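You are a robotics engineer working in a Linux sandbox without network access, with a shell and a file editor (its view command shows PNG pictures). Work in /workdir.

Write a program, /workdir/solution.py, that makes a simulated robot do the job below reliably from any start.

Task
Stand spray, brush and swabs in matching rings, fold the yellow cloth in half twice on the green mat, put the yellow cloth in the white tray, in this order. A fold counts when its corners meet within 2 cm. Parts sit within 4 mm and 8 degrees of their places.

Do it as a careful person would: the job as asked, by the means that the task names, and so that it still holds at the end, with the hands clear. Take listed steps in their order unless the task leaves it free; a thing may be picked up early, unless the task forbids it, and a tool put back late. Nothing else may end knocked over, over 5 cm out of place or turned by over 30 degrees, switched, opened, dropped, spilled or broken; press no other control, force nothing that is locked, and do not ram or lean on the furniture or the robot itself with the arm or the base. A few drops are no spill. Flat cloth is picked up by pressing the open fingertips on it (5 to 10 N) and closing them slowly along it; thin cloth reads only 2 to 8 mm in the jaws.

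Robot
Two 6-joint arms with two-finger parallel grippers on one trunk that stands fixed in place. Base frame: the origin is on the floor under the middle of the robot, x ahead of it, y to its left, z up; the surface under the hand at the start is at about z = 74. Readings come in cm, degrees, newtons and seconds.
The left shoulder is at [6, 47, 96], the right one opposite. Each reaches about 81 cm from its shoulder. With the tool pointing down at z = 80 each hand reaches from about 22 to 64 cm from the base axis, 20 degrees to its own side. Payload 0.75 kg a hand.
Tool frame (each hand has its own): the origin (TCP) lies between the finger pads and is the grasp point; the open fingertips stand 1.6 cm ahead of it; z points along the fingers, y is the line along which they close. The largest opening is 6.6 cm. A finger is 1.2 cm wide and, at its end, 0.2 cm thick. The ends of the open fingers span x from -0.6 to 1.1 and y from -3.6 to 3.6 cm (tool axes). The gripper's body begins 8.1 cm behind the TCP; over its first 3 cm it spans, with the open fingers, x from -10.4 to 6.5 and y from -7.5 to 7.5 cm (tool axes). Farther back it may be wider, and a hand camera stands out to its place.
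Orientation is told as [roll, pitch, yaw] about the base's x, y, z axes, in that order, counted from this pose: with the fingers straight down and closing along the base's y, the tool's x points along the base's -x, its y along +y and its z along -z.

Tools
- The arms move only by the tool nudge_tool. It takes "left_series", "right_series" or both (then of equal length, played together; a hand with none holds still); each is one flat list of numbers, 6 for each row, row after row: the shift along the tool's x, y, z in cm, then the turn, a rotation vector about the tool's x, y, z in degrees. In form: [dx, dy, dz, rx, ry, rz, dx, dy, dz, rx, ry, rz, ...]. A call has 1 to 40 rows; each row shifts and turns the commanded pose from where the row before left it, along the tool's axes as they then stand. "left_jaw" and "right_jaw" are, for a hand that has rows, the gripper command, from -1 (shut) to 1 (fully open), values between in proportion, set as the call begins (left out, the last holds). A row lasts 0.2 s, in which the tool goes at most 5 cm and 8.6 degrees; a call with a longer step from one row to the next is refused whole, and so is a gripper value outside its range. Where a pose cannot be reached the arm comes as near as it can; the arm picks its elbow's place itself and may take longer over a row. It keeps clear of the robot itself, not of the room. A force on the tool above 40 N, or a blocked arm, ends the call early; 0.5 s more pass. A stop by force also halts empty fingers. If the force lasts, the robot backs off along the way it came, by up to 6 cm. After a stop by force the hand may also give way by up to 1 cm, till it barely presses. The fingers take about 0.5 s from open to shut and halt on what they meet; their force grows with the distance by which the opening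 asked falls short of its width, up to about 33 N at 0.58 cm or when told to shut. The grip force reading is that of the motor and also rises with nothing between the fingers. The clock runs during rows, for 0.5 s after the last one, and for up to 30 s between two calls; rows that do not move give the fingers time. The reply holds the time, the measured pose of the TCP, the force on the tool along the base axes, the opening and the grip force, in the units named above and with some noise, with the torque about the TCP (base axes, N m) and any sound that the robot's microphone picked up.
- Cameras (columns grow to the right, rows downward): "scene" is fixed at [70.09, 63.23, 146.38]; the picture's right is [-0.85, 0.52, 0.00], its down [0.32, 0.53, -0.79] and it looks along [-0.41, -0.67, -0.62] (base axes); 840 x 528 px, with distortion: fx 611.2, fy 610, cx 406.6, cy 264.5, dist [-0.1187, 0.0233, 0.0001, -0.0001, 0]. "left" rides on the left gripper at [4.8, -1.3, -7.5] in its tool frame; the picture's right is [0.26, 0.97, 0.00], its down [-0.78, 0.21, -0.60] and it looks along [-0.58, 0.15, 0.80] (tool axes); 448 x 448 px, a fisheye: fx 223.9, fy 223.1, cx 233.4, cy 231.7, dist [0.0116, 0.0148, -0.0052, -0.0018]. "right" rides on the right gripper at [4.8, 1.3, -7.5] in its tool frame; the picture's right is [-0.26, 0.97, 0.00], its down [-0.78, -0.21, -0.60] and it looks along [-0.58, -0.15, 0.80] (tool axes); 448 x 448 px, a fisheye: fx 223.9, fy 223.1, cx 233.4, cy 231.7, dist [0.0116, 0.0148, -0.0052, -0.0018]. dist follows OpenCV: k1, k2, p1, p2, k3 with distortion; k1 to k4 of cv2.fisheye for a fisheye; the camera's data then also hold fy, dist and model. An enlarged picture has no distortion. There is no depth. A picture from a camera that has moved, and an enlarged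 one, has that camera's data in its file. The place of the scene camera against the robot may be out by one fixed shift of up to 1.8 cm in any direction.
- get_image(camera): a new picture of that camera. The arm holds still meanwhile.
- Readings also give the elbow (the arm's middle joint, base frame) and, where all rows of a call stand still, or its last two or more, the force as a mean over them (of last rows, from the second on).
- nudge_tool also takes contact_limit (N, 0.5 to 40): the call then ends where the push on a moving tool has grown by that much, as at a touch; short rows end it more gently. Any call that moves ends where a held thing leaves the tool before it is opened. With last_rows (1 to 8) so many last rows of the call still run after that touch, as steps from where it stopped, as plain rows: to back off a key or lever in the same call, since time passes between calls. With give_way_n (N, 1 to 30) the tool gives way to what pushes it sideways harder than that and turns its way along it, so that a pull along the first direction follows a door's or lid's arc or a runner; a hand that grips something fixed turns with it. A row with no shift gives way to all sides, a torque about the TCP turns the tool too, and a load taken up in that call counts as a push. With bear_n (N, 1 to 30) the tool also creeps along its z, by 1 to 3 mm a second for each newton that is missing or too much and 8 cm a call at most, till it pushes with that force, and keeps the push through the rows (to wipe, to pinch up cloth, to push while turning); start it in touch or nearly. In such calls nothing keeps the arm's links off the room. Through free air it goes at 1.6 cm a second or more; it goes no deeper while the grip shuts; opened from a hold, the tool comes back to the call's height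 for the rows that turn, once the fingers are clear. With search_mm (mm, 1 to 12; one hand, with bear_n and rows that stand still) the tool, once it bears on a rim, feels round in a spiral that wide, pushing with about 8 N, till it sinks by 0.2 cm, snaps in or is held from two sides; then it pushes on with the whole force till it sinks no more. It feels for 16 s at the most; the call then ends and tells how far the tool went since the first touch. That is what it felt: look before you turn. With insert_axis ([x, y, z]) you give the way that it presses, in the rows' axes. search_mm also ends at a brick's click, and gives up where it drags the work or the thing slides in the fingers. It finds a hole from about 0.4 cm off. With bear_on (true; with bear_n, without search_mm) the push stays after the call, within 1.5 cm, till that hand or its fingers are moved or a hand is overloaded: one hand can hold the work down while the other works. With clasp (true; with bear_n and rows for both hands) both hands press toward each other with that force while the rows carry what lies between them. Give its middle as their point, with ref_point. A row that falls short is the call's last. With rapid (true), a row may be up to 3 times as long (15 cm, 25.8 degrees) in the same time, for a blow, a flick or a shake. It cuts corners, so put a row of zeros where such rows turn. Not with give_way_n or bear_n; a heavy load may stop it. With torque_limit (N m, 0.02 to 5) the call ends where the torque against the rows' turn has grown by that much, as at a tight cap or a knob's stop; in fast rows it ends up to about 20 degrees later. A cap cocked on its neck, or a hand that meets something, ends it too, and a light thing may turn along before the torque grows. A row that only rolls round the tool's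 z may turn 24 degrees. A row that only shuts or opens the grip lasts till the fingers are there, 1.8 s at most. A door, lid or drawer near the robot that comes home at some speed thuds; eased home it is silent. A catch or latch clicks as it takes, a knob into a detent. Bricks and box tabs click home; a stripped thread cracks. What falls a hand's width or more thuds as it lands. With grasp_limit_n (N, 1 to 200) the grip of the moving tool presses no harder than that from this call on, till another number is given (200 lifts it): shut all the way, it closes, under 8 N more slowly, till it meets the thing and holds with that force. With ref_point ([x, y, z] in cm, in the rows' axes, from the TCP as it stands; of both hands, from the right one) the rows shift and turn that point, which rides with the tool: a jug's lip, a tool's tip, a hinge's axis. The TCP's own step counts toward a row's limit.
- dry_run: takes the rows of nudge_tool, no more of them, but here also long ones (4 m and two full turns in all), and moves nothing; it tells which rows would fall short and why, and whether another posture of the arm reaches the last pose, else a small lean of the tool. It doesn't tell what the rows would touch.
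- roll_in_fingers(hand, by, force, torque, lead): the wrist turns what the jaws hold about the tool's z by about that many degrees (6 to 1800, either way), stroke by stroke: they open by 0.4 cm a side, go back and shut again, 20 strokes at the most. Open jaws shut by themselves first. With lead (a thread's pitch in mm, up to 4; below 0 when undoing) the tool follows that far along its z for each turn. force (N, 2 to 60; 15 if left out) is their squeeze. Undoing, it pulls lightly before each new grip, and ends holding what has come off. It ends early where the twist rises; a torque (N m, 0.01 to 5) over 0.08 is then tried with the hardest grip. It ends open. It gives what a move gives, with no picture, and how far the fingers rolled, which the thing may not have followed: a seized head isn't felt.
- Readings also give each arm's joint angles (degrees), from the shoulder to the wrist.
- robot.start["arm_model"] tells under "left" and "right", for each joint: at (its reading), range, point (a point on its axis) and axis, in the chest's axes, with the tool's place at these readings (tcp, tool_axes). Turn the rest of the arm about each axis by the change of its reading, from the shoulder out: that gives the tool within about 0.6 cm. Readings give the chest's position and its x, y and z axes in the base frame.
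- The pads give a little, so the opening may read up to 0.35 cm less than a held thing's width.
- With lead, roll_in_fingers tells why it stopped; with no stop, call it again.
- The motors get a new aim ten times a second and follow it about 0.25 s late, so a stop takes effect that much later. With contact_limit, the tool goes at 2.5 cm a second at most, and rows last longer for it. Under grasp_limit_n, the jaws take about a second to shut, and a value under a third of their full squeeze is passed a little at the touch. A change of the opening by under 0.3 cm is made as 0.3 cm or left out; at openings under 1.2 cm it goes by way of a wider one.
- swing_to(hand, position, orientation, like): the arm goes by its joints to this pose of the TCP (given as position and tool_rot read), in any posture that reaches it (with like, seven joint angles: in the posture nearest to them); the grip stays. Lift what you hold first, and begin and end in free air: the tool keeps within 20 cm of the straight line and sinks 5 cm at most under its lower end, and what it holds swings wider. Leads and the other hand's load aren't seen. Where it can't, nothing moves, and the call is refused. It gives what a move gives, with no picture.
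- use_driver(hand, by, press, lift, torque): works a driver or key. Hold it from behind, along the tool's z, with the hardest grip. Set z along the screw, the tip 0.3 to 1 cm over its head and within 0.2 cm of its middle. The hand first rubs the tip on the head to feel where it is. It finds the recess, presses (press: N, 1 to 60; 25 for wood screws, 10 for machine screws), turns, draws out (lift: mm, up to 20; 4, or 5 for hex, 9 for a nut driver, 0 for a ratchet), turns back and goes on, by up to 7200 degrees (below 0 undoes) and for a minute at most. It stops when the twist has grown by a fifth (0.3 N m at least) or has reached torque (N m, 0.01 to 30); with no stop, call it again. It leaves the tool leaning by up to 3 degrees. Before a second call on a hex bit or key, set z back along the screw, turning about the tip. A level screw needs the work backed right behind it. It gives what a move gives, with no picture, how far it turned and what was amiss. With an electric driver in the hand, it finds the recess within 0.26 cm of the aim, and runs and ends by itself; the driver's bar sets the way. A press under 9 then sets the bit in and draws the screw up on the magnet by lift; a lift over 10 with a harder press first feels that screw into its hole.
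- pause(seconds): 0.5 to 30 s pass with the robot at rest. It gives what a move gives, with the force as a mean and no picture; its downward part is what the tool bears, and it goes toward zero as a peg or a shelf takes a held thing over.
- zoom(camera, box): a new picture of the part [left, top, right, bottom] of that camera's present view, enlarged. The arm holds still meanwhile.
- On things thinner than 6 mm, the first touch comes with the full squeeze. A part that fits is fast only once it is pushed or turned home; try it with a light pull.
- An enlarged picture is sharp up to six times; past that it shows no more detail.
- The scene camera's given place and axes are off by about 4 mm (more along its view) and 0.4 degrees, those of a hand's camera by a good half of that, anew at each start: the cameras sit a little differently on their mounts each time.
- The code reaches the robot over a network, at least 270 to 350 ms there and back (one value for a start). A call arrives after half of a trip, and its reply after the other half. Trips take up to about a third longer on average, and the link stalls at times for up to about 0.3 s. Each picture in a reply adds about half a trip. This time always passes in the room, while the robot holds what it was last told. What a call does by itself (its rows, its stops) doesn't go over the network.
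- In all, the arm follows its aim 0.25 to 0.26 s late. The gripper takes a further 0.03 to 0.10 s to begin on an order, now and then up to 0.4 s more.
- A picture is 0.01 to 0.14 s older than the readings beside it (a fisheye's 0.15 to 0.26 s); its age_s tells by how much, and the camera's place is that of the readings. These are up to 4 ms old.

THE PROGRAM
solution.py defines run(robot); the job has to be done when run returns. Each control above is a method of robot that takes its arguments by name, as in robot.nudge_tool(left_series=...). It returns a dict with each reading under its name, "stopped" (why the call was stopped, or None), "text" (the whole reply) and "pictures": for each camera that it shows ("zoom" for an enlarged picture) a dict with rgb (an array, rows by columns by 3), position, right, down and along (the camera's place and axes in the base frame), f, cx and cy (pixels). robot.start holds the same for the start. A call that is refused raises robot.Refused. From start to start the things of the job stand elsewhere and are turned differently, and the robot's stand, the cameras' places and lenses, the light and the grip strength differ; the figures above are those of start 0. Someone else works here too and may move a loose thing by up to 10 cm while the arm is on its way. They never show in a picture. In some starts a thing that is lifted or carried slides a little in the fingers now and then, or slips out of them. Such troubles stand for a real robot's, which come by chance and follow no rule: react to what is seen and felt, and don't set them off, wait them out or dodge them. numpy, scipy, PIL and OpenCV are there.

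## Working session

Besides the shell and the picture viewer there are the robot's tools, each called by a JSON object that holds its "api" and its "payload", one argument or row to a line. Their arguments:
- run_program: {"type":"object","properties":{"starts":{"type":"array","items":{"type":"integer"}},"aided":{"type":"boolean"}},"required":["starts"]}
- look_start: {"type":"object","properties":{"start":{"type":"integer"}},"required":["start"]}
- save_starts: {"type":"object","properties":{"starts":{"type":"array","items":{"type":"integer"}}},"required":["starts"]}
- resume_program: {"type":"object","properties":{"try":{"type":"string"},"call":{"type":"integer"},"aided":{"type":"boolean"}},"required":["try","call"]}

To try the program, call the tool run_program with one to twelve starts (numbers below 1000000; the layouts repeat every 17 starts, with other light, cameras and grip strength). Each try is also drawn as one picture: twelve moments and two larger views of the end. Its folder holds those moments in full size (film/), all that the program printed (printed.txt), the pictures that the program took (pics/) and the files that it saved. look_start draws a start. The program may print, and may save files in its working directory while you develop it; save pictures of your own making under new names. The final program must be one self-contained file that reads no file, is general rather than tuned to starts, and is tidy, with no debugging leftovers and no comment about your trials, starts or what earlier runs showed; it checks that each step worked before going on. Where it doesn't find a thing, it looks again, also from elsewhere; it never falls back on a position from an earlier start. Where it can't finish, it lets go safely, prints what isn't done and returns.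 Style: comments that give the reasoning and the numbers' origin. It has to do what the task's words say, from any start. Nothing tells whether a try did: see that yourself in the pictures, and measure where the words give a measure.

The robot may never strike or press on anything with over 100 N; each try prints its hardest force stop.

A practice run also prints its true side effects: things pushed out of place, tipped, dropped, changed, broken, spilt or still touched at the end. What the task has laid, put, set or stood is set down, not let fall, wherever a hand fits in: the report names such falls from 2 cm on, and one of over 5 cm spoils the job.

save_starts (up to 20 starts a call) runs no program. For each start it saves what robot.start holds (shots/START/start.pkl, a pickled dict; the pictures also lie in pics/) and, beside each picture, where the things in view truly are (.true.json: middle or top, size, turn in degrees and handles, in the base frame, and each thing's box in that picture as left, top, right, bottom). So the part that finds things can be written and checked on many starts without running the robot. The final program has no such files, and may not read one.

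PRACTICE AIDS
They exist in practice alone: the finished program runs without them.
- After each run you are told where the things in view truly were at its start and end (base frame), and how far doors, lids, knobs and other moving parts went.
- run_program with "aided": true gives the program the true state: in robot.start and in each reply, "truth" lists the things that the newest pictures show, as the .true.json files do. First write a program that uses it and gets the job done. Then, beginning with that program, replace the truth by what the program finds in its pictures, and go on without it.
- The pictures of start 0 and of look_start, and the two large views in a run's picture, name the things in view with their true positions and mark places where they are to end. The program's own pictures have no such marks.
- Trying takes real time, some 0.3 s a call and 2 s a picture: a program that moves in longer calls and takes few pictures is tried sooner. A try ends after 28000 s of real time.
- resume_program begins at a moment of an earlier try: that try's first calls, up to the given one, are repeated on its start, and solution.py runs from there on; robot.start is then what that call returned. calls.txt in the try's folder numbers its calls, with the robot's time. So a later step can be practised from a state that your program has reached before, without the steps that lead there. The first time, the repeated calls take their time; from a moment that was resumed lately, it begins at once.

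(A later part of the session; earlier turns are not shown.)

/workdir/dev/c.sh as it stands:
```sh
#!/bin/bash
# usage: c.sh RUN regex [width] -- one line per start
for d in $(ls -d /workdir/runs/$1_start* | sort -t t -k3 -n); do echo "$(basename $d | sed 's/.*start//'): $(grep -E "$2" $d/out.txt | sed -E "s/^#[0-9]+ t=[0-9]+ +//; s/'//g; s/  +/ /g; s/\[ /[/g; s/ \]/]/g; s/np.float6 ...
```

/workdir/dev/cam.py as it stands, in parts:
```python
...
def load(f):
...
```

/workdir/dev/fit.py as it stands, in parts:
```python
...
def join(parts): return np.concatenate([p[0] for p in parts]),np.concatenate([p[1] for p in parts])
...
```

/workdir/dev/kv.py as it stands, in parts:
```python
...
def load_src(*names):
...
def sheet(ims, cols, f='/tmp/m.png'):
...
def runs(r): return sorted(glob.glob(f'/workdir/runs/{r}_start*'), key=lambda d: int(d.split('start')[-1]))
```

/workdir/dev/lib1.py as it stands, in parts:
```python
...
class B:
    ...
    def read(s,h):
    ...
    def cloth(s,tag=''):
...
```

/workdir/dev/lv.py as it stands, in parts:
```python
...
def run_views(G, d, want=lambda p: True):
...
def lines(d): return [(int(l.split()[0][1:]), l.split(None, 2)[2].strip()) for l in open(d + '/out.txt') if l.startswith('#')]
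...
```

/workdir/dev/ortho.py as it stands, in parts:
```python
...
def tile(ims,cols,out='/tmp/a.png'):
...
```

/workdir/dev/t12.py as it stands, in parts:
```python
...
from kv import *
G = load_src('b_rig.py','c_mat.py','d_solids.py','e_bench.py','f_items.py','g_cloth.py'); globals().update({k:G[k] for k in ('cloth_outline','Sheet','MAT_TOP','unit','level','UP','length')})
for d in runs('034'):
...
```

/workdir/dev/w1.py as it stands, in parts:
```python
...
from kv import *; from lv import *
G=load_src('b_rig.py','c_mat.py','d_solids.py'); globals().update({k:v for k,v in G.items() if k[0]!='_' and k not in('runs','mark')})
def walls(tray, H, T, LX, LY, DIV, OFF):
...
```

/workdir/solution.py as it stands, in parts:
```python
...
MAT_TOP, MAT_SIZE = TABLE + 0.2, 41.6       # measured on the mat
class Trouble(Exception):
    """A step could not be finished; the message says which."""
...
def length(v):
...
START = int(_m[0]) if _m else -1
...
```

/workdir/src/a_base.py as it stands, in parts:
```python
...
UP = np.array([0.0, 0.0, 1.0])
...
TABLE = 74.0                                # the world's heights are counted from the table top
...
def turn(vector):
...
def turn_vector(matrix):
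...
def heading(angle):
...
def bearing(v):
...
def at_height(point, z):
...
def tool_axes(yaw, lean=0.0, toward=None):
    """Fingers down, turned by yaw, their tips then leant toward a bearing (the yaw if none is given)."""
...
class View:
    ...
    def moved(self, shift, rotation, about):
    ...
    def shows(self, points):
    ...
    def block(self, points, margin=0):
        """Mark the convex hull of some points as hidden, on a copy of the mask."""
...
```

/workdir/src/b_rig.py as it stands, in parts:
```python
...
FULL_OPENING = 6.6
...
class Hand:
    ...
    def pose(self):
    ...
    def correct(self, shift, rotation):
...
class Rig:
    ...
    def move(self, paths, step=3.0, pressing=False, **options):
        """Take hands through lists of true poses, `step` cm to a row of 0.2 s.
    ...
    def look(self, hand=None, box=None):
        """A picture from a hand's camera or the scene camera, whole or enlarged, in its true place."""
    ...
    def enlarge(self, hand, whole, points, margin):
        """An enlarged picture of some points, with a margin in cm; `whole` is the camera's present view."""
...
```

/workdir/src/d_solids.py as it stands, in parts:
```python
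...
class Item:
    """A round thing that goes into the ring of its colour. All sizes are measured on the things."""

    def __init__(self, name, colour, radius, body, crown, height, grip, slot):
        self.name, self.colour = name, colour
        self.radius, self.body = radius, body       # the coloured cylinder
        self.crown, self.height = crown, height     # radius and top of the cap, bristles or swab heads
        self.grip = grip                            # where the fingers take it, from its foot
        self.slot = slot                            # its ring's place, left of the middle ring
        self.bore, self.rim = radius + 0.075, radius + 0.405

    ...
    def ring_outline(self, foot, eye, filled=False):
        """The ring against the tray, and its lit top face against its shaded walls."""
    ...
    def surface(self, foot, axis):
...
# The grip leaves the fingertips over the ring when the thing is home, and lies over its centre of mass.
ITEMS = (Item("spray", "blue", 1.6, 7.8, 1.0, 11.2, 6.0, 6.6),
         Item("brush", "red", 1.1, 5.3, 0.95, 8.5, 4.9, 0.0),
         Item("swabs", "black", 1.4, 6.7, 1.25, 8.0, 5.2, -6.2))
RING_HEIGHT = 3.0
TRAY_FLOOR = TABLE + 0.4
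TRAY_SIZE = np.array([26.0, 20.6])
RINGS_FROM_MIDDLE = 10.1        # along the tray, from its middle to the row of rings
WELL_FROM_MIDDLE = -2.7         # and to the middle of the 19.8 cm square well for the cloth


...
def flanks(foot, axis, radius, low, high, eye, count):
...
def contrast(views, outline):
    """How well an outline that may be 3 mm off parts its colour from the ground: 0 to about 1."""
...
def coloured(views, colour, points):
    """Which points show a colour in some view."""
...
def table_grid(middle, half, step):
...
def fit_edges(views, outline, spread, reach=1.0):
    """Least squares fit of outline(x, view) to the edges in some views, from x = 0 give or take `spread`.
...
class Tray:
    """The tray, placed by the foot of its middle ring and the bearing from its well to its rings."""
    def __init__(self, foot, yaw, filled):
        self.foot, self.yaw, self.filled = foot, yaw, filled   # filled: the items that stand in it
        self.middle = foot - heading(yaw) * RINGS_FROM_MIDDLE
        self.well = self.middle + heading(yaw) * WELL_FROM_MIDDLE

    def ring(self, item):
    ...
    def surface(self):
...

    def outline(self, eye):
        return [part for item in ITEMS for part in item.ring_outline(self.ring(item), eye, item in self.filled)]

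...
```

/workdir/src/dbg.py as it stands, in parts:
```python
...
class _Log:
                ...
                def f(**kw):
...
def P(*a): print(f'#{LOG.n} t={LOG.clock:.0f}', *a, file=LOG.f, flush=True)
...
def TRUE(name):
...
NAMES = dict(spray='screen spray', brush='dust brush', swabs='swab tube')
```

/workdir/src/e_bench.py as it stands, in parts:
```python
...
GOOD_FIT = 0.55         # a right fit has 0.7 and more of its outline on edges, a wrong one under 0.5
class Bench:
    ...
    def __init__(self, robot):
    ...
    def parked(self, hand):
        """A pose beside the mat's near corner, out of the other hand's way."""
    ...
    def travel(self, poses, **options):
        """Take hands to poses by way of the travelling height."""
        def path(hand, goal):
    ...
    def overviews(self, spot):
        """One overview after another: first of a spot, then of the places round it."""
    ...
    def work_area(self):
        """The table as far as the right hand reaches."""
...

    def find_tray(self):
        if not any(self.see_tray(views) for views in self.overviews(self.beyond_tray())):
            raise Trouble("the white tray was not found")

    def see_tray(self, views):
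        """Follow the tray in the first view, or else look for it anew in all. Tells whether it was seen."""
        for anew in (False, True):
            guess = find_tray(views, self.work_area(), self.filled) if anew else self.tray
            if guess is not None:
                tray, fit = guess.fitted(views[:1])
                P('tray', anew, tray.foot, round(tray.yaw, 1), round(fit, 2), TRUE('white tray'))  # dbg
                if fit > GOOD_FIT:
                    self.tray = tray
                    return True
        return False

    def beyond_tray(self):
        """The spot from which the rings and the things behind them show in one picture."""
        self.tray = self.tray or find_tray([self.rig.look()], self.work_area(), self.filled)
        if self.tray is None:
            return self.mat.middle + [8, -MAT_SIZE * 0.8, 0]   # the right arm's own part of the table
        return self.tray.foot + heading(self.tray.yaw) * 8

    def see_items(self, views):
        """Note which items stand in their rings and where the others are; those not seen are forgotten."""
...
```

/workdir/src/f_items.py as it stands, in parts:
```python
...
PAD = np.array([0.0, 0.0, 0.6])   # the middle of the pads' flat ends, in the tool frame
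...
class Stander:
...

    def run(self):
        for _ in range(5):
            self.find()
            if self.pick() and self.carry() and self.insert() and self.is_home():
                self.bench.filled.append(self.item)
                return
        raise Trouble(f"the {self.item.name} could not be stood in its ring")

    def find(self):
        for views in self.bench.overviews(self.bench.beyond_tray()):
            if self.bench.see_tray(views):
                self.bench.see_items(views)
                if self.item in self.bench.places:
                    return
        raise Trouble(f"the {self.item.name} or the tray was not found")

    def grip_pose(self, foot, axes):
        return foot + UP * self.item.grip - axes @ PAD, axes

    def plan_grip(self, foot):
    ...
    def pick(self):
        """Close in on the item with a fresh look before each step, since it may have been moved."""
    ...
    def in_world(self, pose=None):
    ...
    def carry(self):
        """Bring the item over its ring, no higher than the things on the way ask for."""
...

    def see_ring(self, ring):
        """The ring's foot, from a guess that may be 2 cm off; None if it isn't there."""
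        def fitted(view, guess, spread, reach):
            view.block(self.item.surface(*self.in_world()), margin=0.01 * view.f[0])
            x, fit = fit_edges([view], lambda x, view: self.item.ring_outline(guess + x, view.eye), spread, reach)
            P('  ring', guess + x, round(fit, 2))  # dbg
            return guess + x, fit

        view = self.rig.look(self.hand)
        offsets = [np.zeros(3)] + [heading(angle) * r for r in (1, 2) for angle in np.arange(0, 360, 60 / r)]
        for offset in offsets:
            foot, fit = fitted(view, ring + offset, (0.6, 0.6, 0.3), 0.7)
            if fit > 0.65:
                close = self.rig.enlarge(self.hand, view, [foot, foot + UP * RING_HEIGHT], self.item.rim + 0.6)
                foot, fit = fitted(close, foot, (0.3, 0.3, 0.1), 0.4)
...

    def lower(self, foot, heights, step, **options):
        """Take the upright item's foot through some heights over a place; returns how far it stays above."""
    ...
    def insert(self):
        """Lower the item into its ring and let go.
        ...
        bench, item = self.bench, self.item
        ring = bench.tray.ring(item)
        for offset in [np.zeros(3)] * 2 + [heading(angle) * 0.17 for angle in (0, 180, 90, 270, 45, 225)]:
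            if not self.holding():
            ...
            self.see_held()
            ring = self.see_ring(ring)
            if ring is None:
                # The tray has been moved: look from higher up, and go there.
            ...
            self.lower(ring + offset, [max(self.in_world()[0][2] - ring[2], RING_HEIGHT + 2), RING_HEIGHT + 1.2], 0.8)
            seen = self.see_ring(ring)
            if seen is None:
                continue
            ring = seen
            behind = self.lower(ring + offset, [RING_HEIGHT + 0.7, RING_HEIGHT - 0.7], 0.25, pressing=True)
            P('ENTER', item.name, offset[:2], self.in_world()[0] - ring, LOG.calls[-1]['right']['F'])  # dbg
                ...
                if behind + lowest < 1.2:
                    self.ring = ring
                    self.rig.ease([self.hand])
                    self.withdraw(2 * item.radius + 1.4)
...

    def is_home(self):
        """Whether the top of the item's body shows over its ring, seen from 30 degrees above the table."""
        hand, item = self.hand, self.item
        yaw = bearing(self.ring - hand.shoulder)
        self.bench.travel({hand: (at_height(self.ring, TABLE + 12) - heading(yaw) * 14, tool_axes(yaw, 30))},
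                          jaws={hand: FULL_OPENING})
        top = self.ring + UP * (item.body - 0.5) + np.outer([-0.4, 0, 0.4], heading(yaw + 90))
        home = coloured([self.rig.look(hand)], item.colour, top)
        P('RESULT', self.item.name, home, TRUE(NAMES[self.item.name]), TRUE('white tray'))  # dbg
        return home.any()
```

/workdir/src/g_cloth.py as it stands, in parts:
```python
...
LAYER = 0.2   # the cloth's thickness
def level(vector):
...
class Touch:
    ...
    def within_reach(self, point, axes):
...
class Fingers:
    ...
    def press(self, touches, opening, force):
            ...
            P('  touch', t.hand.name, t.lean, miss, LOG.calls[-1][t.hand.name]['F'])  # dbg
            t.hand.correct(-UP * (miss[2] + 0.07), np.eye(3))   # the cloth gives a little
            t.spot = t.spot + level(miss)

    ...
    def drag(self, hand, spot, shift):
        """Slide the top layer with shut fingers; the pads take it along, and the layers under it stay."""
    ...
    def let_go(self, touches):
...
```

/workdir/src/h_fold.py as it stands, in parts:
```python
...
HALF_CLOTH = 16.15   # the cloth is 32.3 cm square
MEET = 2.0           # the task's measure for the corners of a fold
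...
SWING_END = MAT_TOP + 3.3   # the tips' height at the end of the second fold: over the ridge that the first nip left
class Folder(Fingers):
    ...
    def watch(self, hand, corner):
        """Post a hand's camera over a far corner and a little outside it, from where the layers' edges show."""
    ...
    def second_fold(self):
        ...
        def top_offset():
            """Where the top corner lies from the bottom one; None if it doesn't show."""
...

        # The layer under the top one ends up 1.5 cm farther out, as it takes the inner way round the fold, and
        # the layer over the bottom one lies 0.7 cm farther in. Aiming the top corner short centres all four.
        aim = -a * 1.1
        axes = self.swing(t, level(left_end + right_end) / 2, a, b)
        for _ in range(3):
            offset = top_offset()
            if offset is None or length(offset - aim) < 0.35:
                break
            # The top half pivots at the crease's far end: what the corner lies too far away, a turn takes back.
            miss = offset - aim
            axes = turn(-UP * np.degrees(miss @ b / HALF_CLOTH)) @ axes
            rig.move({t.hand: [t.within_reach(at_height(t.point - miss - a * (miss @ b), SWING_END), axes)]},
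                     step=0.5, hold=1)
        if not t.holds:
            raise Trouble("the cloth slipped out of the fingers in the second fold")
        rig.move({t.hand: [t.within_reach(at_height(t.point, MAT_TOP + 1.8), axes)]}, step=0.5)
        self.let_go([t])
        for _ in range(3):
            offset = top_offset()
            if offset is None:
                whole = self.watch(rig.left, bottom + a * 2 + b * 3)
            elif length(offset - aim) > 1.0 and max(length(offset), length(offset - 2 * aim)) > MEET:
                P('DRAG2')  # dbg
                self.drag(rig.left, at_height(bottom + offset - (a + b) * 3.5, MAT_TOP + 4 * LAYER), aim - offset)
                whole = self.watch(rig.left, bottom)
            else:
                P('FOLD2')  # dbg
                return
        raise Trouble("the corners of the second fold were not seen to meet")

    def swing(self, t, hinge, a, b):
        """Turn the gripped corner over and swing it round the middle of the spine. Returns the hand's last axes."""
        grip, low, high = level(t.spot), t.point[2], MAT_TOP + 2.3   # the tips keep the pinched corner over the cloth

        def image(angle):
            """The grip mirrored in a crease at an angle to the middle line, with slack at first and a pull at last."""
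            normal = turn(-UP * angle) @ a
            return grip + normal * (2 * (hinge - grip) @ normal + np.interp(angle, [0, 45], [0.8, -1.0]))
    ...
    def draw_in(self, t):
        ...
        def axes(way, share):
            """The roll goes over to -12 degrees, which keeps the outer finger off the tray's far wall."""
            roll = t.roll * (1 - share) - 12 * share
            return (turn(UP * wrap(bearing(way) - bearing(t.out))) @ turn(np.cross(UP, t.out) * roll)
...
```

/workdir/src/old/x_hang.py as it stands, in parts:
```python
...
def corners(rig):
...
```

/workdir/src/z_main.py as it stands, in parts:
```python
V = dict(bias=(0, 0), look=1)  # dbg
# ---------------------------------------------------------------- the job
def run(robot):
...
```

```bash
cd /workdir; ls runs/043_start358/dbg*top* ; python3 dev/mont.py /tmp/m.png 4 448 $(ls runs/043_start358/dbg*top* | sed -n '1p;3p;4p;5p'); grep -A12 'DRAG2' runs/043_start358/out.txt | head -12 | cut -c1-140; python3 - <<'E'
import pickle,numpy as np
np.set_printoptions(precision=2,suppress=True)
L=pickle.load(open('/workdir/runs/043_start358/log.pkl','rb'))['calls']
for c in L:
    if 136<=c['n']<=143: print(c['n'],c['left']['read'][0],c['left']['aim'][0],c['left']['F'],list(c['opt']))
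E
```

```text
runs/043_start358/dbg_122_top.png
runs/043_start358/dbg_125_top.png
runs/043_start358/dbg_128_top.png
runs/043_start358/dbg_134_top.png
runs/043_start358/dbg_145_top.png
runs/043_start358/dbg_156_top.png
#135 t=222 DRAG2
#137 t=227 locate left [ 0.05 -0.08 -0.01] [-0.32 -0.33 -0.23] 145
#138 t=230    text: None ['left hand out of reach, approached as far as the arm can: row 3 (row 3: the arm would meet the other arm; short b
#139 t=232   touch left 0 [0.49 0.07 7.77] [0.9, 3.8, 11.0]
#144 t=239 locate left [0.   0.29 0.02] [ 1.2  -0.02  0.32] 91
#146 t=239 TOP a [-0.7  1.2 -0.2] b [-0.7 -1.  -1. ] z [0.2 0.4] max 1.9 c0 [45.6 22.1 74.3]
#146 t=239   top [ 1.6 -0.6]
#146 t=239 DRAG2
#148 t=245 locate left [0.   1.11 0.43] [ 3.17  0.08 -0.2 ] 121
#150 t=251   touch left 0 [-0.21  0.69  1.76] [-1.2, 3.5, 10.2]
#155 t=259 locate left [-0.   -0.8  -0.08] [-3.25 -0.04  0.39] 92
#157 t=259 TOP a [-0.7  1.2 -0.2] b [-0.7 -1.  -1. ] z [0.2 0.4] max 1.9 c0 [45.6 22.1 74.3]
136 [42.89 17.82 84.81] [41.11 18.63 80.64] [3.7, 2.3, 31.4] ['left_jaw']
138 [42.81 17.85 84.24] [41.01 18.75 75.96] [3.0, 1.8, 32.3] ['left_jaw']
139 [41.89 18.69 84.53] [41.01 18.75 75.96] [0.9, 3.8, 11.0] ['bear_n', 'insert_axis']
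140 [42.5  18.03 84.85] [41.76 17.8  75.96] [-3.1, 5.7, 7.4] ['bear_n', 'insert_axis']
141 [42.6  17.69 84.87] [41.9  17.51 75.96] [-3.1, 4.6, 5.8] ['bear_n', 'insert_axis']
142 [42.97 17.23 95.81] [42.85 17.4  89.39] [0.8, 0.8, -3.5] []
143 [50.67 28.31 98.74] [50.84 28.26 98.45] [-3.1, 1.4, -0.7] ['left_jaw']
```

View /tmp/m.png

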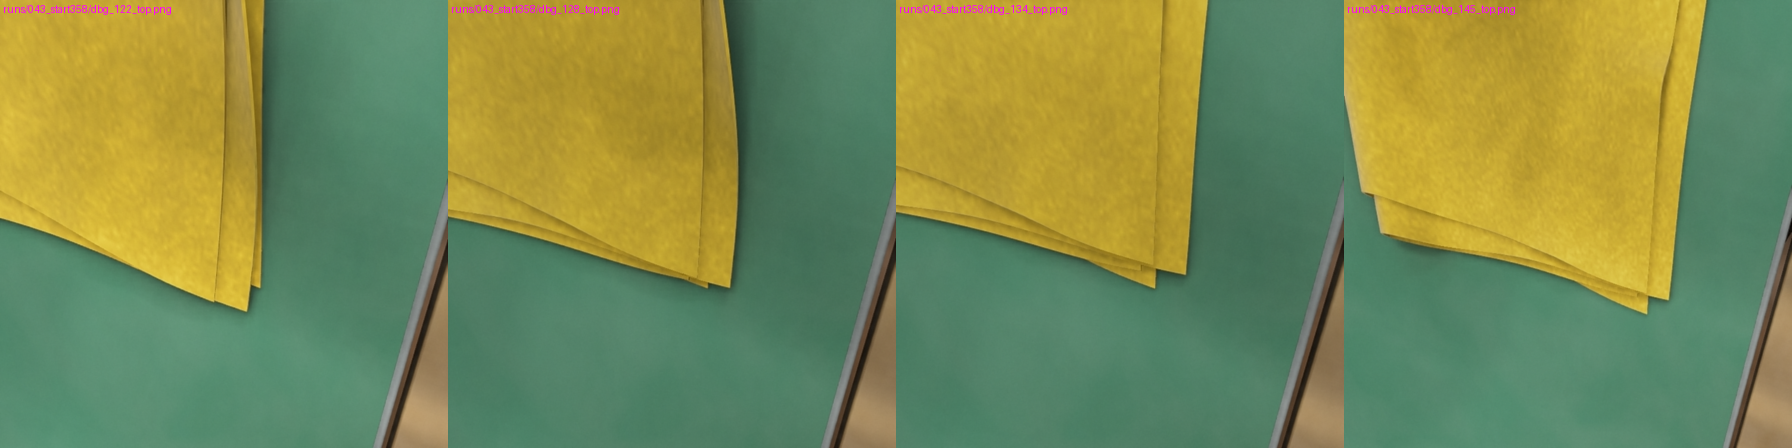

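```bash
cd /workdir; dev/c.sh 043 'held|ENTER' 95 "s/ \(\[.*//; s/ change//; s/held (s|b)(.)[a-z]+/H\1\2/; s/ENTER [a-z]+/E/; s/ \[[-.0-9]+, .*//"; grep -h 'text' runs/043_start*/out.txt | cut -c1-200 | sed -E 's/^#[0-9]+ t=[0-9]+ +//' | sort | uniq -c | sort -rn | head
```

```text
340: Hsp 1 .89 [.36 .02 -.3] [-2.34 -.71 1.15]|E [0 0] [.16 -.03 2.29]|Hbr 1 1.0 [.05 .18 -.17] [-.54 -.15 .37]|E [0 0] [0 -.04 2.37]|
358: Hsp 1 .92 [.02 -.04 -.06] [.72 .16 -.33]|E [0 0] [.02 .05 2.22]|Hbr 1 .97 [.18 .03 -.34] [-.38 .09 .18]|E [0 0] [-.04 .09 2.37]|Hsw 7 1.0 [.06 -.09 -.06] [1.57 .62 -.71]|E [0 0] [-.05 .02 2.29]|
376: Hsp 1 .82 [.02 -.15 -.26] [-.17 1.05 .14]|E [0 0] [-.06 -.05 2.23]|Hbr 1 .97 [.22 -.01 -.3] [-.33 -.79 .16]|E [0 0] [-.01 .06 2.25]|Hsw 1 1.0 [-.02 .03 -.17] [.61 -.16 -.28]|Hsw 1 .92 [-.01 -.02 .06] [.55 .24 -.25]|Hsw 1 .9 [.01 -0 -.06] [-.53 -.08 .24]|Hsw 1 .92 [0 -0 .03] [.35 .12 -.16]|Hsw 1 .95 [-.01 -.02 -.05] [-.55 -.09 .25]|E [0 .17] [.36 .3 2.89]|Hsw 1 .97 [-.01 .01 .01] [.33 .16 -.15]|E [-0 -.17] [.09 -.06 2.83]|Hsw 16 .9 [1.12 -.07 1.89] [-1.64 .79 .77]|E [.12 .12] [.11 .3 2.27]|text: stopped in row 2 (R hand): the held thing L the tool; the commanded pose is now the measu|
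394: Hsp 1 .97 [.04 -.18 0] [.96 .92 -.44]|E [0 0] [-.03 .03 2.28]|Hbr 1 1.0 [.15 -.08 -.27] [-1.1 -.13 .54]|E [0 0] [.01 .11 2.25]|
412: Hsp 1 .97 [.1 -.08 -.24] [1.32 -.55 -.59]|E [0 0] [.01 .08 2.3]|Hbr 1 1.0 [.15 -.06 -.22] [-.48 -.12 .23]|E [0 0] [.03 .05 2.33]|
430: Hsp 1 .95 [.01 .13 -.16] [-.79 -1.33 .63]|E [0 0] [.01 -.11 2.28]|Hbr 1 .95 [.08 .21 -.36] [-.69 -1.23 .35]|E [0 0] [.08 -.11 2.31]|
448: Hsp 20 .9 [.03 -.22 -.19] [-.39 .88 .2]|E [0 0] [.14 .12 2.78]|Hsp 20 .92 [-.12 -.02 .01] [.21 -.02 -.1]|E [0 0] [.02 .14 2.42]|Hbr 1 1.0 [.14 -.1 -.41] [-1.48 -1.44 .74]|E [0 0] [-.08 .07 2.27]|
466: Hsp 2 .92 [-.02 -.04 -.11] [1.41 .16 -.65]|E [0 0] [.26 .27 2.8]|Hsp 1 .89 [.04 0 -.12] [-1.96 -.1 .91]|E [0 0] [0 .03 2.37]|Hbr 1 1.0 [.23 .15 -.38] [-.17 -.08 .08]|E [0 0] [.01 .08 2.33]|
484: Hsp 1 .97 [.08 -.23 -.44] [-3.23 -.9 1.67]|E [0 0] [-.04 .01 2.4]|Hbr 2 .9 [.02 -.07 -.41] [-.97 -.13 .74]|E [0 0] [-.02 .04 2.28]|
502: Hsp 1 .89 [.07 .03 -.22] [-.52 -.39 .25]|E [0 0] [-0 -.02 2.37]|Hbr 1 1.0 [.2 .08 -.27] [.34 -.34 -.16]|E [0 0] [.01 -.06 2.3]|Hsw 1 .95 [.02 .08 -.03] [1.59 .07 -.73]|E [0 0] [.3 .12 2.91]|Hsw 16 .83 [1.05 .07 1.51] [-3.75 -1.38 1.82]|E [0 0] [.1 .15 2.43]|
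520: Hsp 1 .97 [-.08 -.2 -.21] [.17 .94 -.12]|E [0 0] [.3 .27 3.05]|Hsp 1 .95 [.03 .03 -.1] [-1.65 -.3 1.3]|E [0 0] [-.18 .05 2.13]|Hbr 1 .95 [.03 -.14 -.21] [-.29 .01 .24]|E [0 0] [-.01 .01 2.36]|
538: Hsp 1 .92 [.05 .11 -.32] [1.23 .7 -.55]|Hsp 2 .92 [-.03 .01 .04] [.6 .3 -.25]|E [0 0] [.01 -.03 2.27]|Hbr 1 .95 [.05 .16 -.18] [1.97 -.01 -.88]|E [0 0] [.01 -.03 2.34]|Hsw 20 .82 [.21 .03 -.04] [1.65 .65 -.73]|Hsw 1 .97 [-.12 .01 -.06] [.03 -.24 -.02]|Hsw 1 .97 [.1 -.03 .05] [.28 .08 -.12]|Hsw 1 .97 [.01 .03 -.1] [-.82 -.35 .35]|Hsw 1 .97 [.01 .07 .08] [.64 .27 -.27]|Hsw 1 1.0 [-.03 -.1 .01] [-.02 .01 .01]|Hsw 1 .92 [-.02 .03 .06] [.69 .22 -.28]|Hsw 1 .97 [.07 .02 -.15] [-1.23 -.5 .51]|
      1 text: stopped in row 2 (right hand): the held thing left the tool; the commanded pose is now the measured one ['stopped in row 2 (right hand): the held thing left the tool; the commanded
      1 text: None ['left hand out of reach, approached as far as the arm can: row 3 (row 3: the arm would meet the other arm; short by 0.6 cm and 1.0 degrees)']
```

```bash
cd /workdir/src; cp d_solids.py old/d_solids_043.py; cp e_bench.py old/e_bench_043.py; cp f_items.py old/f_items_043.py; cp h_fold.py old/h_fold_043.py; python3 - <<'E'
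import re
s=open('d_solids.py').read()
s=s.replace('''ITEMS = (Item("spray", "blue", 1.6, 7.8, 1.0, 11.2, 6.0, 6.6),
         Item("brush", "red", 1.1, 5.3, 0.95, 8.5, 4.9, 0.0),
         Item("swabs", "black", 1.4, 6.7, 1.25, 8.0, 5.2, -6.2))
RING_HEIGHT = 3.0
TRAY_FLOOR = TABLE + 0.4
TRAY_SIZE = np.array([26.0, 20.6])
RINGS_FROM_MIDDLE = 10.1        # along the tray, from its middle to the row of rings
WELL_FROM_MIDDLE = -2.7         # and to the middle of the 19.8 cm square well for the cloth
''','''ITEMS = (Item("spray", "blue", 1.6, 7.8, 1.0, 11.2, 6.0, 6.6),
         Item("brush", "red", 1.1, 5.3, 0.95, 8.5, 4.9, 0.0),
         Item("swabs", "black", 1.4, 6.7, 1.25, 8.0, 5.2, -6.2))
RING_HEIGHT = 3.0
TRAY_FLOOR, TRAY_RIM = TABLE + 0.4, TABLE + 2.4
TRAY_SIZE, WALL, WELL_SIZE = np.array([25.9, 20.6]), 0.33, 19.9
# From the tray's middle, along it and to its left: the middle ring, and the middle of the well for the cloth.
RING_FROM_MIDDLE, WELL_FROM_MIDDLE = np.array([10.1, -0.2, 0]), np.array([-2.7, 0, 0])
''')
s=s.replace('''        self.middle = foot - heading(yaw) * RINGS_FROM_MIDDLE
        self.well = self.middle + heading(yaw) * WELL_FROM_MIDDLE
''','''        self.middle = foot - turn(UP * yaw) @ RING_FROM_MIDDLE
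        self.well = self.middle + turn(UP * yaw) @ WELL_FROM_MIDDLE
''')
old=s[s.index('    def outline(self, eye):\n        return [part for item in ITEMS'):s.index('def find_tray')]
new='''    def walls(self):
        """Both edges of the walls' tops, which are lit even where the rings stand in deep shade."""
        (long, wide), points, normals = (TRAY_SIZE - WALL) / 2, [], []
        divider = WELL_FROM_MIDDLE[0] + (WELL_SIZE + WALL) / 2
        for angle, distance, half in ((0, long, wide), (0, divider, wide), (180, long, wide),
                                      (90, wide, long), (270, wide, long)):
            normal = heading(self.yaw + angle)
            line = np.outer(np.linspace(1 - half, half - 1, 14), np.cross(UP, normal))
            for side in (1, -1):
                points.append(at_height(self.middle, TRAY_RIM) + normal * (distance + side * WALL / 2) + line)
                normals.append(np.tile(normal * side, (14, 1)))
        return "white", np.concatenate(points), np.concatenate(normals)

    def outline(self, eye):
        return [part for item in ITEMS for part in item.ring_outline(self.ring(item), eye, item in self.filled)]

    def fitted(self, view, about):
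        """The tray as a hand's camera shows it near this guess, and how well it fits.

        It lies flat on the table, so what it seems to float or slant is the hand's own error: the shift and
        turn about a point that take this error out are returned too.
        """
        def varied(x):
            return Tray(self.foot + [x[0], x[1], 0], self.yaw + x[2], self.filled), UP * x[3], turn([x[4], x[5], 0])

        def outline(x, view):
            tray, shift, rotation = varied(x)
            return [(colour, about + (points - about - shift) @ rotation, normals)
                    for colour, points, normals in tray.outline(view.eye) + [tray.walls()]]

        x, fit = fit_edges([view], outline, [1.0, 1.0, 4.0, 0.4, 1.5, 1.5], 1.0)
        return *varied(x), fit


'''
s=s.replace(old,new)
open('d_solids.py','w').write(s)
E
cd ..; cat > dev/w2.py <<'E'
import sys,time; sys.path.insert(0,'/workdir/dev')
from kv import *; from lv import *
G=load_src('b_rig.py','c_mat.py','d_solids.py'); globals().update({k:v for k,v in G.items() if k[0]!='_' and k not in('runs','mark')})
G['P']=lambda *a:None
for d in runs('043'):
    Ls=lines(d); vs={p['n']:(v,p) for v,p in run_views(G,d,lambda p:p['cam']=='right' and p['n']<100)}
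    filled=[]; tray=None; o=[]; seen=set(); item=None
    for n,l in Ls:
        if l.startswith('tray') and 'marks' not in l and float(l.split(']')[1].split()[1])>.55: tray=Tray(at_height(vec(l),TRAY_FLOOR),float(l.split(']')[1].split()[0]),filled)
        if l.startswith('plan'): item=[i for i in ITEMS if i.name==l.split()[1]][0]
        if l.startswith('RESULT'):
            filled.append(item)
            if n in vs:
                v,p=vs[n]; t,sh,R,fit=tray.fitted(v,p['pose'][0]); w=v.moved(sh,R,p['pose'][0])
                top=t.ring(item)+UP*(item.body-.5)+np.outer([-.4,0,.4],heading(t.yaw+90))
                o.append('H%.2f:%d'%(fit,coloured([w],item.colour,top).sum()))
        if l.startswith('ring') and n in vs and n not in seen and not vs[n][1]['zoom']:
            seen.add(n); v,p=vs[n]; pt,ax=p['pose']
            held=(pt+ax@PAD if 0 else pt+ax@np.array([0,0,.6]))-UP*item.grip
            v.block(item.surface(held,UP),margin=.02*v.f[0])
            t0=time.time(); t,sh,R,fit=tray.fitted(v,pt); s='%s%.2f'%(item.name[1],fit)
            if fit<.55:
                grid=table_grid(tray.foot,15,.4); g=find_tray([v],grid,filled)
                if g is not None: t,sh,R,fit=g.fitted(v,pt); s+='>%.2f'%fit
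            for m in (n+1,n+2):
              if m in vs and vs[m][1]['zoom']:
                z=vs[m][0].moved(sh,R,pt); z.block(item.surface(pt+R@(held-pt)+sh,UP),margin=.03*z.f[0]); r=t.ring(item)
                x,f2=fit_edges([z],lambda x,view:item.ring_outline(r+x,view.eye),(.15,.15,.05),.3)
                s+='(%d %d %d|%.1f)'%(*(x*100),f2); break
            o.append(s)
    print(d[-3:],' '.join(o))
E
python3 dev/w2.py
```

```text
340 p0.89(-2 7 6|0.9) p0.92(0 0 5|0.9) H0.62:3 r0.88(-3 0 6|1.0) r0.87(-2 0 4|1.0) H0.65:0
358 p0.86(0 2 7|1.0) p0.90(0 1 4|1.0) H0.62:3 r0.84(-1 2 8|1.0) r0.83(0 2 4|1.0) H0.64:0 w0.76(1 3 1|0.9) w0.77(4 3 -3|0.8) H0.69:3
376 p0.85(1 0 5|0.9) p0.81(0 2 5|0.9) H0.65:3 r0.60(3 7 -10|0.8) r0.39(-4 7 -9|0.6) H0.54:0 w0.65 w0.77 w0.82 w0.78
394 p0.87(1 2 5|1.0) p0.90(0 1 5|1.0) H0.64:3 r0.84(-1 2 7|1.0) r0.83(-1 1 5|1.0) H0.61:0
412 p0.87(1 0 4|1.0) p0.87(0 1 4|0.9) H0.62:3 r0.81(0 3 4|1.0) r0.72(0 3 1|1.0) H0.61:0
430 p0.79(4 -1 0|0.9) p0.73(9 -6 -7|0.8) H0.53:3 r0.86(-1 2 8|1.0) r0.82(0 2 4|1.0) H0.58:0
448 p0.85(0 1 4|0.8) p0.88(1 1 2|0.9) p0.87(0 0 3|0.9) p0.86(0 0 3|0.8) H0.29:3 r0.86(-1 2 8|1.0) r0.84(-2 3 7|1.0) H0.52:1
466 p0.85(0 1 7|1.0) p0.91(0 1 5|0.9) p0.92(0 0 5|1.0) p0.90(-1 0 5|0.9) H0.57:3 r0.85(-2 2 7|1.0) r0.83(-1 2 5|1.0) H0.56:0
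484 p0.89(1 1 3|0.9) p0.85(0 0 4|0.9) H0.52:3 r0.53>0.85(-1 1 4|1.0) r0.38>0.86(-1 0 4|1.0) H0.46:1
502 p0.91(0 0 4|1.0) p0.90(0 0 2|0.9) H0.64:3 r0.88(-1 2 7|1.0) r0.87(0 2 5|1.0) H0.60:1 w0.78(-2 2 7|0.9) w0.82(-1 3 6|0.9) w0.81(-1 3 5|0.9) w0.80(-1 1 10|0.9) H0.64:3
520 p0.92(0 0 3|0.9) p0.89(0 1 0|0.9) p0.91(0 1 2|0.9) p0.90(0 0 1|0.9) H0.60:3 r0.60(2 8 -7|0.8) r0.46>0.86(-1 1 3|1.0) H0.57:0
538 p0.85 p0.87(1 0 2|0.9) p0.77(5 -4 -4|0.9) H0.29:2 r0.36(4 -12 -20|1.0) r0.37>0.45(0 3 5|1.0) H0.26:0 w0.45>0.52 w0.56
```

```bash
cd /workdir/src; python3 - <<'E'
s=open('d_solids.py').read()
s=s.replace('''    def __init__(self, name, colour, radius, body, crown, height, grip, slot):''','''    def __init__(self, name, colour, radius, body, crown, height, grip, slot, telltale):''')
s=s.replace('''        self.bore, self.rim =''','''        self.telltale = telltale                    # colour and height of a part that shows well over the ring
        self.bore, self.rim =''')
s=s.replace('''6.0, 6.6),''','''6.0, 6.6, ("blue", 7.2)),''').replace('''4.9, 0.0),''','''4.9, 0.0, ("black", 7.7)),''').replace('''5.2, -6.2))''','''5.2, -6.2, ("black", 5.8)))''')
open('d_solids.py','w').write(s)

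s=open('e_bench.py').read()
old=s[s.index('    def see_tray(self, views):'):s.index('    def beyond_tray')]
new='''    def see_tray(self, views):
        """Follow the tray in the first view, the right hand's, or else look for it anew in all.

        Tells whether it was seen. If so, the hand's pose and that view are corrected by it.
        """
        about, fits = self.right.pose[0], []
        for anew in (False, True):
            guess = find_tray(views, self.work_area(), self.filled) if anew else self.tray
            if guess is not None:
                fits.append(guess.fitted(views[0], about))
                P('tray', anew, fits[-1][0].foot[:2], round(fits[-1][0].yaw, 1), round(fits[-1][3], 2), 'hand', fits[-1][1][2].round(2), turn_vector(fits[-1][2])[:2].round(1), TRUE('white tray'))  # dbg
                if fits[-1][-1] > 0.75:
                    break
        tray, shift, rotation, fit = max(fits, key=lambda fitted: fitted[-1], default=(None, None, None, 0))
        if fit > GOOD_FIT:
            self.tray, views[0] = tray, views[0].moved(shift, rotation, about)
            self.right.correct(shift, rotation)
        return fit > GOOD_FIT

'''
s=s.replace(old,new)
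open('e_bench.py','w').write(s)

s=open('f_items.py').read()
old=s[s.index('    def see_ring(self, ring):'):s.index('    def lower(')]
new='''    def see_ring(self):
        """The foot of the held item's ring, or None. The whole tray places it within 1 mm, a close look finer."""
        def unblocked(view):
            view.block(self.item.surface(*self.in_world()), margin=0.01 * view.f[0])
            return view

        views = [unblocked(self.rig.look(self.hand))]
        if not self.bench.see_tray(views):
            return None
        ring = self.bench.tray.ring(self.item)
        close = self.rig.enlarge(self.hand, views[0], [ring, ring + UP * RING_HEIGHT], self.item.rim + 0.6)
        x, fit = fit_edges([unblocked(close)], lambda x, view: self.item.ring_outline(ring + x, view.eye),
                           (0.15, 0.15, 0.05), 0.3)
        P('  ring', ring, x, round(fit, 2))  # dbg
        return ring + x if fit > GOOD_FIT else ring

'''
s=s.replace(old,new)
s=s.replace('''        ring = bench.tray.ring(item)
        for offset in [np''','''        for offset in [np''')
s=s.replace('''            ring = self.see_ring(ring)
''','''            ring = self.see_ring()
''').replace('''                    self.carry()
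                ring = bench.tray.ring(item)
''','''                    self.carry()
''').replace('''            seen = self.see_ring(ring)
            if seen is None:
                continue
            ring = seen
''','''            ring = self.see_ring()
            if ring is None:
                continue
''').replace('''                    self.ring = ring
''','')
old=s[s.index('    def is_home(self):'):]
new='''    def is_home(self):
        """Whether the item shows over its ring. From 30 degrees above the table, the ring can't pass for it."""
        hand, item, ring = self.hand, self.item, self.bench.tray.ring(self.item)
        yaw, (colour, height) = bearing(ring - hand.shoulder), item.telltale
        self.bench.travel({hand: (at_height(ring, TABLE + 12) - heading(yaw) * 14, tool_axes(yaw, 30))},
                          jaws={hand: FULL_OPENING})
        # A patch on its front, wide enough for the hand's error in this other posture.
        patch = np.array([ring - heading(yaw) * item.radius + heading(yaw + 90) * side + UP * (height + rise)
                          for side in np.linspace(-1, 1, 5) for rise in (-0.5, 0, 0.5)])
        share = coloured([self.rig.look(hand)], colour, patch).mean()
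        P('RESULT', self.item.name, round(share, 2), TRUE(NAMES[self.item.name]), TRUE('white tray'))  # dbg
        return share > 0.25


'''
s=s.replace(old,new)
open('f_items.py','w').write(s)
E
cd ..; cat > dev/w3.py <<'E'
import sys,time; sys.path.insert(0,'/workdir/dev')
from kv import *; from lv import *
G=load_src('b_rig.py','c_mat.py','d_solids.py'); globals().update({k:v for k,v in G.items() if k[0]!='_' and k not in('runs','mark')})
for d in runs('043'):
    Ls=lines(d); vs={p['n']:(v,p) for v,p in run_views(G,d,lambda p:p['cam']=='right' and p['n']<135)}; o=[]
    for n,l in Ls:
        if l.startswith('tray') and 'marks' not in l and float(l.split(']')[1].split()[1])>.55: tray=Tray(at_height(vec(l),TRAY_FLOOR),float(l.split(']')[1].split()[0]),[])
        if l.startswith('RESULT') and n in vs:
            r=[]
            for item in ITEMS:
                ring=tray.ring(item); yaw=bearing(ring-[6,-47,96]); colour,height=item.telltale
                patch = np.array([ring - heading(yaw) * item.radius + heading(yaw + 90) * side + UP * (height + rise) for side in np.linspace(-1, 1, 5) for rise in (-0.5, 0, 0.5)])
                r.append('%.1f'%coloured([vs[n][0]],colour,patch).mean())
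            o.append(l.split()[1]+':'+'/'.join(r))
    print(d[-3:],*o)
E
python3 dev/w3.py
```

```text
340 spray:0.8/0.0/0.0 brush:0.2/0.6/0.0
358 spray:0.7/0.2/0.1 brush:0.4/0.5/0.3 swabs:0.0/0.6/0.8
376 spray:0.5/0.3/0.0 brush:0.1/0.6/0.0 swabs:0.0/0.1/0.8
394 spray:1.0/0.0/0.0 brush:0.4/0.5/0.0
412 spray:0.6/0.0/0.0 brush:0.3/0.6/0.0
430 spray:1.0/0.0/0.0 brush:0.2/0.4/0.7
448 spray:0.3/0.4/0.0 brush:0.1/0.4/0.0
466 spray:0.7/0.4/0.0 brush:0.4/0.6/0.0
484 spray:0.7/0.1/0.0 brush:0.5/0.4/0.0
502 spray:0.7/0.0/0.1 brush:0.5/0.5/0.0 swabs:0.0/0.4/0.8
520 spray:0.9/0.0/0.0 brush:0.7/0.6/0.7
538 spray:0.5/0.0/0.0 brush:0.3/0.3/0.4
```

```bash
cd /workdir; cat > dev/w3.py <<'E'
import sys,time; sys.path.insert(0,'/workdir/dev')
from kv import *; from lv import *
G=load_src('b_rig.py','c_mat.py','d_solids.py'); globals().update({k:v for k,v in G.items() if k[0]!='_' and k not in('runs','mark')})
G['P']=lambda *a:None
TT=dict(spray=('blue',1.6,4.8,7.6),brush=('black',.95,6.9,8.3),swabs=('black',1.4,4.6,6.5))
res={(i.name,f):[] for i in ITEMS for f in (0,1)}
for d in runs('043'):
    Ls=lines(d); vs={p['n']:(v,p) for v,p in run_views(G,d,lambda p:p['cam']=='right' and not p['zoom'])}
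    filled=[]; tray=None; seen=set()
    for n,l in Ls:
        if l.startswith('plan'): item=[i for i in ITEMS if i.name==l.split()[1]][0]
        if l.startswith('tray') and 'marks' not in l and float(l.split(']')[1].split()[1])>.55: tray=Tray(at_height(vec(l),TRAY_FLOOR),float(l.split(']')[1].split()[0]),filled); n=n-1
        elif l.startswith('RESULT'): filled.append(item)
        elif not l.startswith('ring'): continue
        if n not in vs or n in seen or len(seen)>9: continue
        seen.add(n); v,p=vs[n]; pt=p['pose'][0]; t,sh,R,fit=tray.fitted(v,pt)
        if fit<.6: continue
        w=v.moved(sh,R,pt)
        for it in ITEMS:
            if l.startswith('ring') and it is item: continue
            c,r,lo,hi=TT[it.name]
            if not w.shows(t.ring(it)+UP*hi): continue
            res[it.name,int(it in filled)].append(contrast([w],lambda eye:[(c,*flanks(t.ring(it),UP,r,lo,hi,eye,20))]))
for k,v in res.items(): print(k,len(v),np.percentile(v,[0,5,25,50,75,95,100]) if v else '')
E
python3 dev/w3.py
```

```text
('spray', 0) 14 [-0.11 -0.03  0.09  0.11  0.15  0.33  0.64]
('spray', 1) 34 [0.16 0.25 0.54 0.65 0.7  0.78 0.8 ]
('brush', 0) 64 [-0.14 -0.14 -0.07 -0.02  0.02  0.35  0.48]
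('brush', 1) 14 [0.2  0.24 0.33 0.46 0.71 0.79 0.8 ]
('swabs', 0) 66 [-0.04 -0.02  0.12  0.36  0.57  0.66  0.72]
('swabs', 1) 0 
```

```bash
cd /workdir; sed -i "s/res\[it.name,int(it in filled)\].append(.*/res[it.name,int(it in filled)].append(fit_edges([w],lambda x,view:[(c,*flanks(t.ring(it)+x,UP,r,lo,hi,view.eye,20))],(.1,.1,.01),.25)[1]) if l.startswith('ring') else 0/" dev/w3.py; python3 dev/w3.py;  sed -i "s/brush=('black',.95,6.9,8.3)/brush=('red',1.1,3.8,5.1)/" dev/w3.py; python3 dev/w3.py | grep brush
```

```text
('spray', 0) 0 
('spray', 1) 0 
('brush', 0) 31 [0.   0.   0.   0.03 0.11 0.29 0.45]
('brush', 1) 0 
('swabs', 0) 28 [0.   0.07 0.17 0.25 0.31 0.47 0.53]
('swabs', 1) 0 
('brush', 0) 31 [0.2  0.26 0.35 0.39 0.42 0.57 0.62]
('brush', 1) 2 [0.7  0.7  0.72 0.75 0.78 0.8  0.8 ]
```

```bash
cd /workdir/src; python3 - <<'E'
s=open('f_items.py').read()
s=s.replace("return share > 0.25","return share > 0.15   # an item in its ring fills 0.3 of it and more")
old=s[s.index('    def run(self):'):s.index('    def grip_pose')]
new='''    def run(self):
        for _ in range(6):
            if not self.find() or (self.pick() and self.carry() and self.insert() and self.is_home()):
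                self.bench.filled.append(self.item)
                return
        raise Trouble(f"the {self.item.name} could not be stood in the ring")

    def find(self):
        """Look for the item. Returns False if it turns out to stand in its ring."""
        for views in self.bench.overviews(self.bench.beyond_tray()):
            if self.bench.see_tray(views):
                self.bench.see_items(views)
                if self.item in self.bench.places:
                    return True
                if self.is_home():
                    return False
        raise Trouble(f"the {self.item.name} or the tray was not found")

'''
s=s.replace(old,new)
open('f_items.py','w').write(s)

s=open('g_cloth.py').read()
s=s.replace('''            t.hand.correct(-UP * (miss[2] + 0.07), np.eye(3))   # the cloth gives a little
''','''            if abs(miss[2]) < 1.2:   # farther off, it isn't the flat cloth that has stopped them
                t.hand.correct(-UP * (miss[2] + 0.07), np.eye(3))   # the cloth gives a little
''')
open('g_cloth.py','w').write(s)

s=open('h_fold.py').read()
old=s[s.index('        # The layer under the top one ends up'):s.index('    def swing(')]
new='''        # The layer under the top one ends up 1.5 cm farther out, as it takes the inner way round the fold, and
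        # the layer over the bottom one lies 0.8 cm farther in. Aiming the top corner short centres all four.
        aim = -a * V['aim']
        axes = self.swing(t, level(left_end + right_end) / 2, a, b)
        for _ in range(4):
            offset = top_offset()
            if offset is None or (abs((offset - aim) @ a) < 0.3 and abs(offset @ b) < 0.45):
                break
            # The top half pivots at the crease's far end: what the corner lies too far away, a turn takes back.
            miss = offset - aim
            axes = turn(-UP * np.degrees(miss @ b / HALF_CLOTH)) @ axes
            goal = at_height(t.point - miss - a * (miss @ b), SWING_END)
            way = [goal]
            if miss @ a > 0.3:
                # Cloth can't be pushed: the top half is lifted off, carried back, and drawn on anew.
                way = [t.point - a * 2 + UP * 6, goal - a * 5 + UP * 5, goal - a * 2 + UP, goal - a * 0.3]
                P('  back')  # dbg
            rig.move({t.hand: [t.within_reach(point, axes) for point in way]}, step=0.5, hold=1)
        if not t.holds:
            raise Trouble("the cloth slipped out of the fingers in the second fold")
        rig.move({t.hand: [t.within_reach(at_height(t.point, MAT_TOP + 1.8), axes)]}, step=0.5)
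        self.let_go([t])
        for _ in range(3):
            offset = top_offset()
            if offset is None:
                whole = self.watch(rig.left, bottom + a * 2 + b * 3)
            elif length(offset) > MEET:
                P('DRAG2')  # dbg
                self.bench.travel({rig.right: self.bench.parked(rig.right)}, step=4.0)
                self.drag(rig.left, at_height(bottom + offset - (a + b) * 3.5, MAT_TOP + 4 * LAYER), aim - offset)
                whole = self.watch(rig.left, sheet.corners[3])
            else:
                P('FOLD2')  # dbg
                return
        raise Trouble("the corners of the second fold were not seen to meet")

'''
s=s.replace(old,new)
s=s.replace("roll = t.roll * (1 - share) - 12 * share","roll = t.roll * (1 - share) + V['roll'] * share")
open('h_fold.py','w').write(s)
s=open('z_main.py').read()
s=s.replace("V = dict(bias=(0, 0), look=1)","V = dict(bias=(0, 0), look=0, aim=1.5, roll=(-12, 0)[START % 2])")
open('z_main.py','w').write(s)
E
cat > b.sh <<'E'
#!/bin/bash
cd /workdir/src; ./mk.sh b_rig.py c_mat.py d_solids.py e_bench.py f_items.py g_cloth.py h_fold.py z_main.py; python3 -c "import ast;ast.parse(open('/workdir/solution.py').read());print('ok')"; python3 -m pyflakes ../solution.py 2>&1 | head
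E
chmod +x b.sh; ./b.sh
```

```text
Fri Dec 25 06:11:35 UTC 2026
ok
python3.13: No module named pyflakes
```

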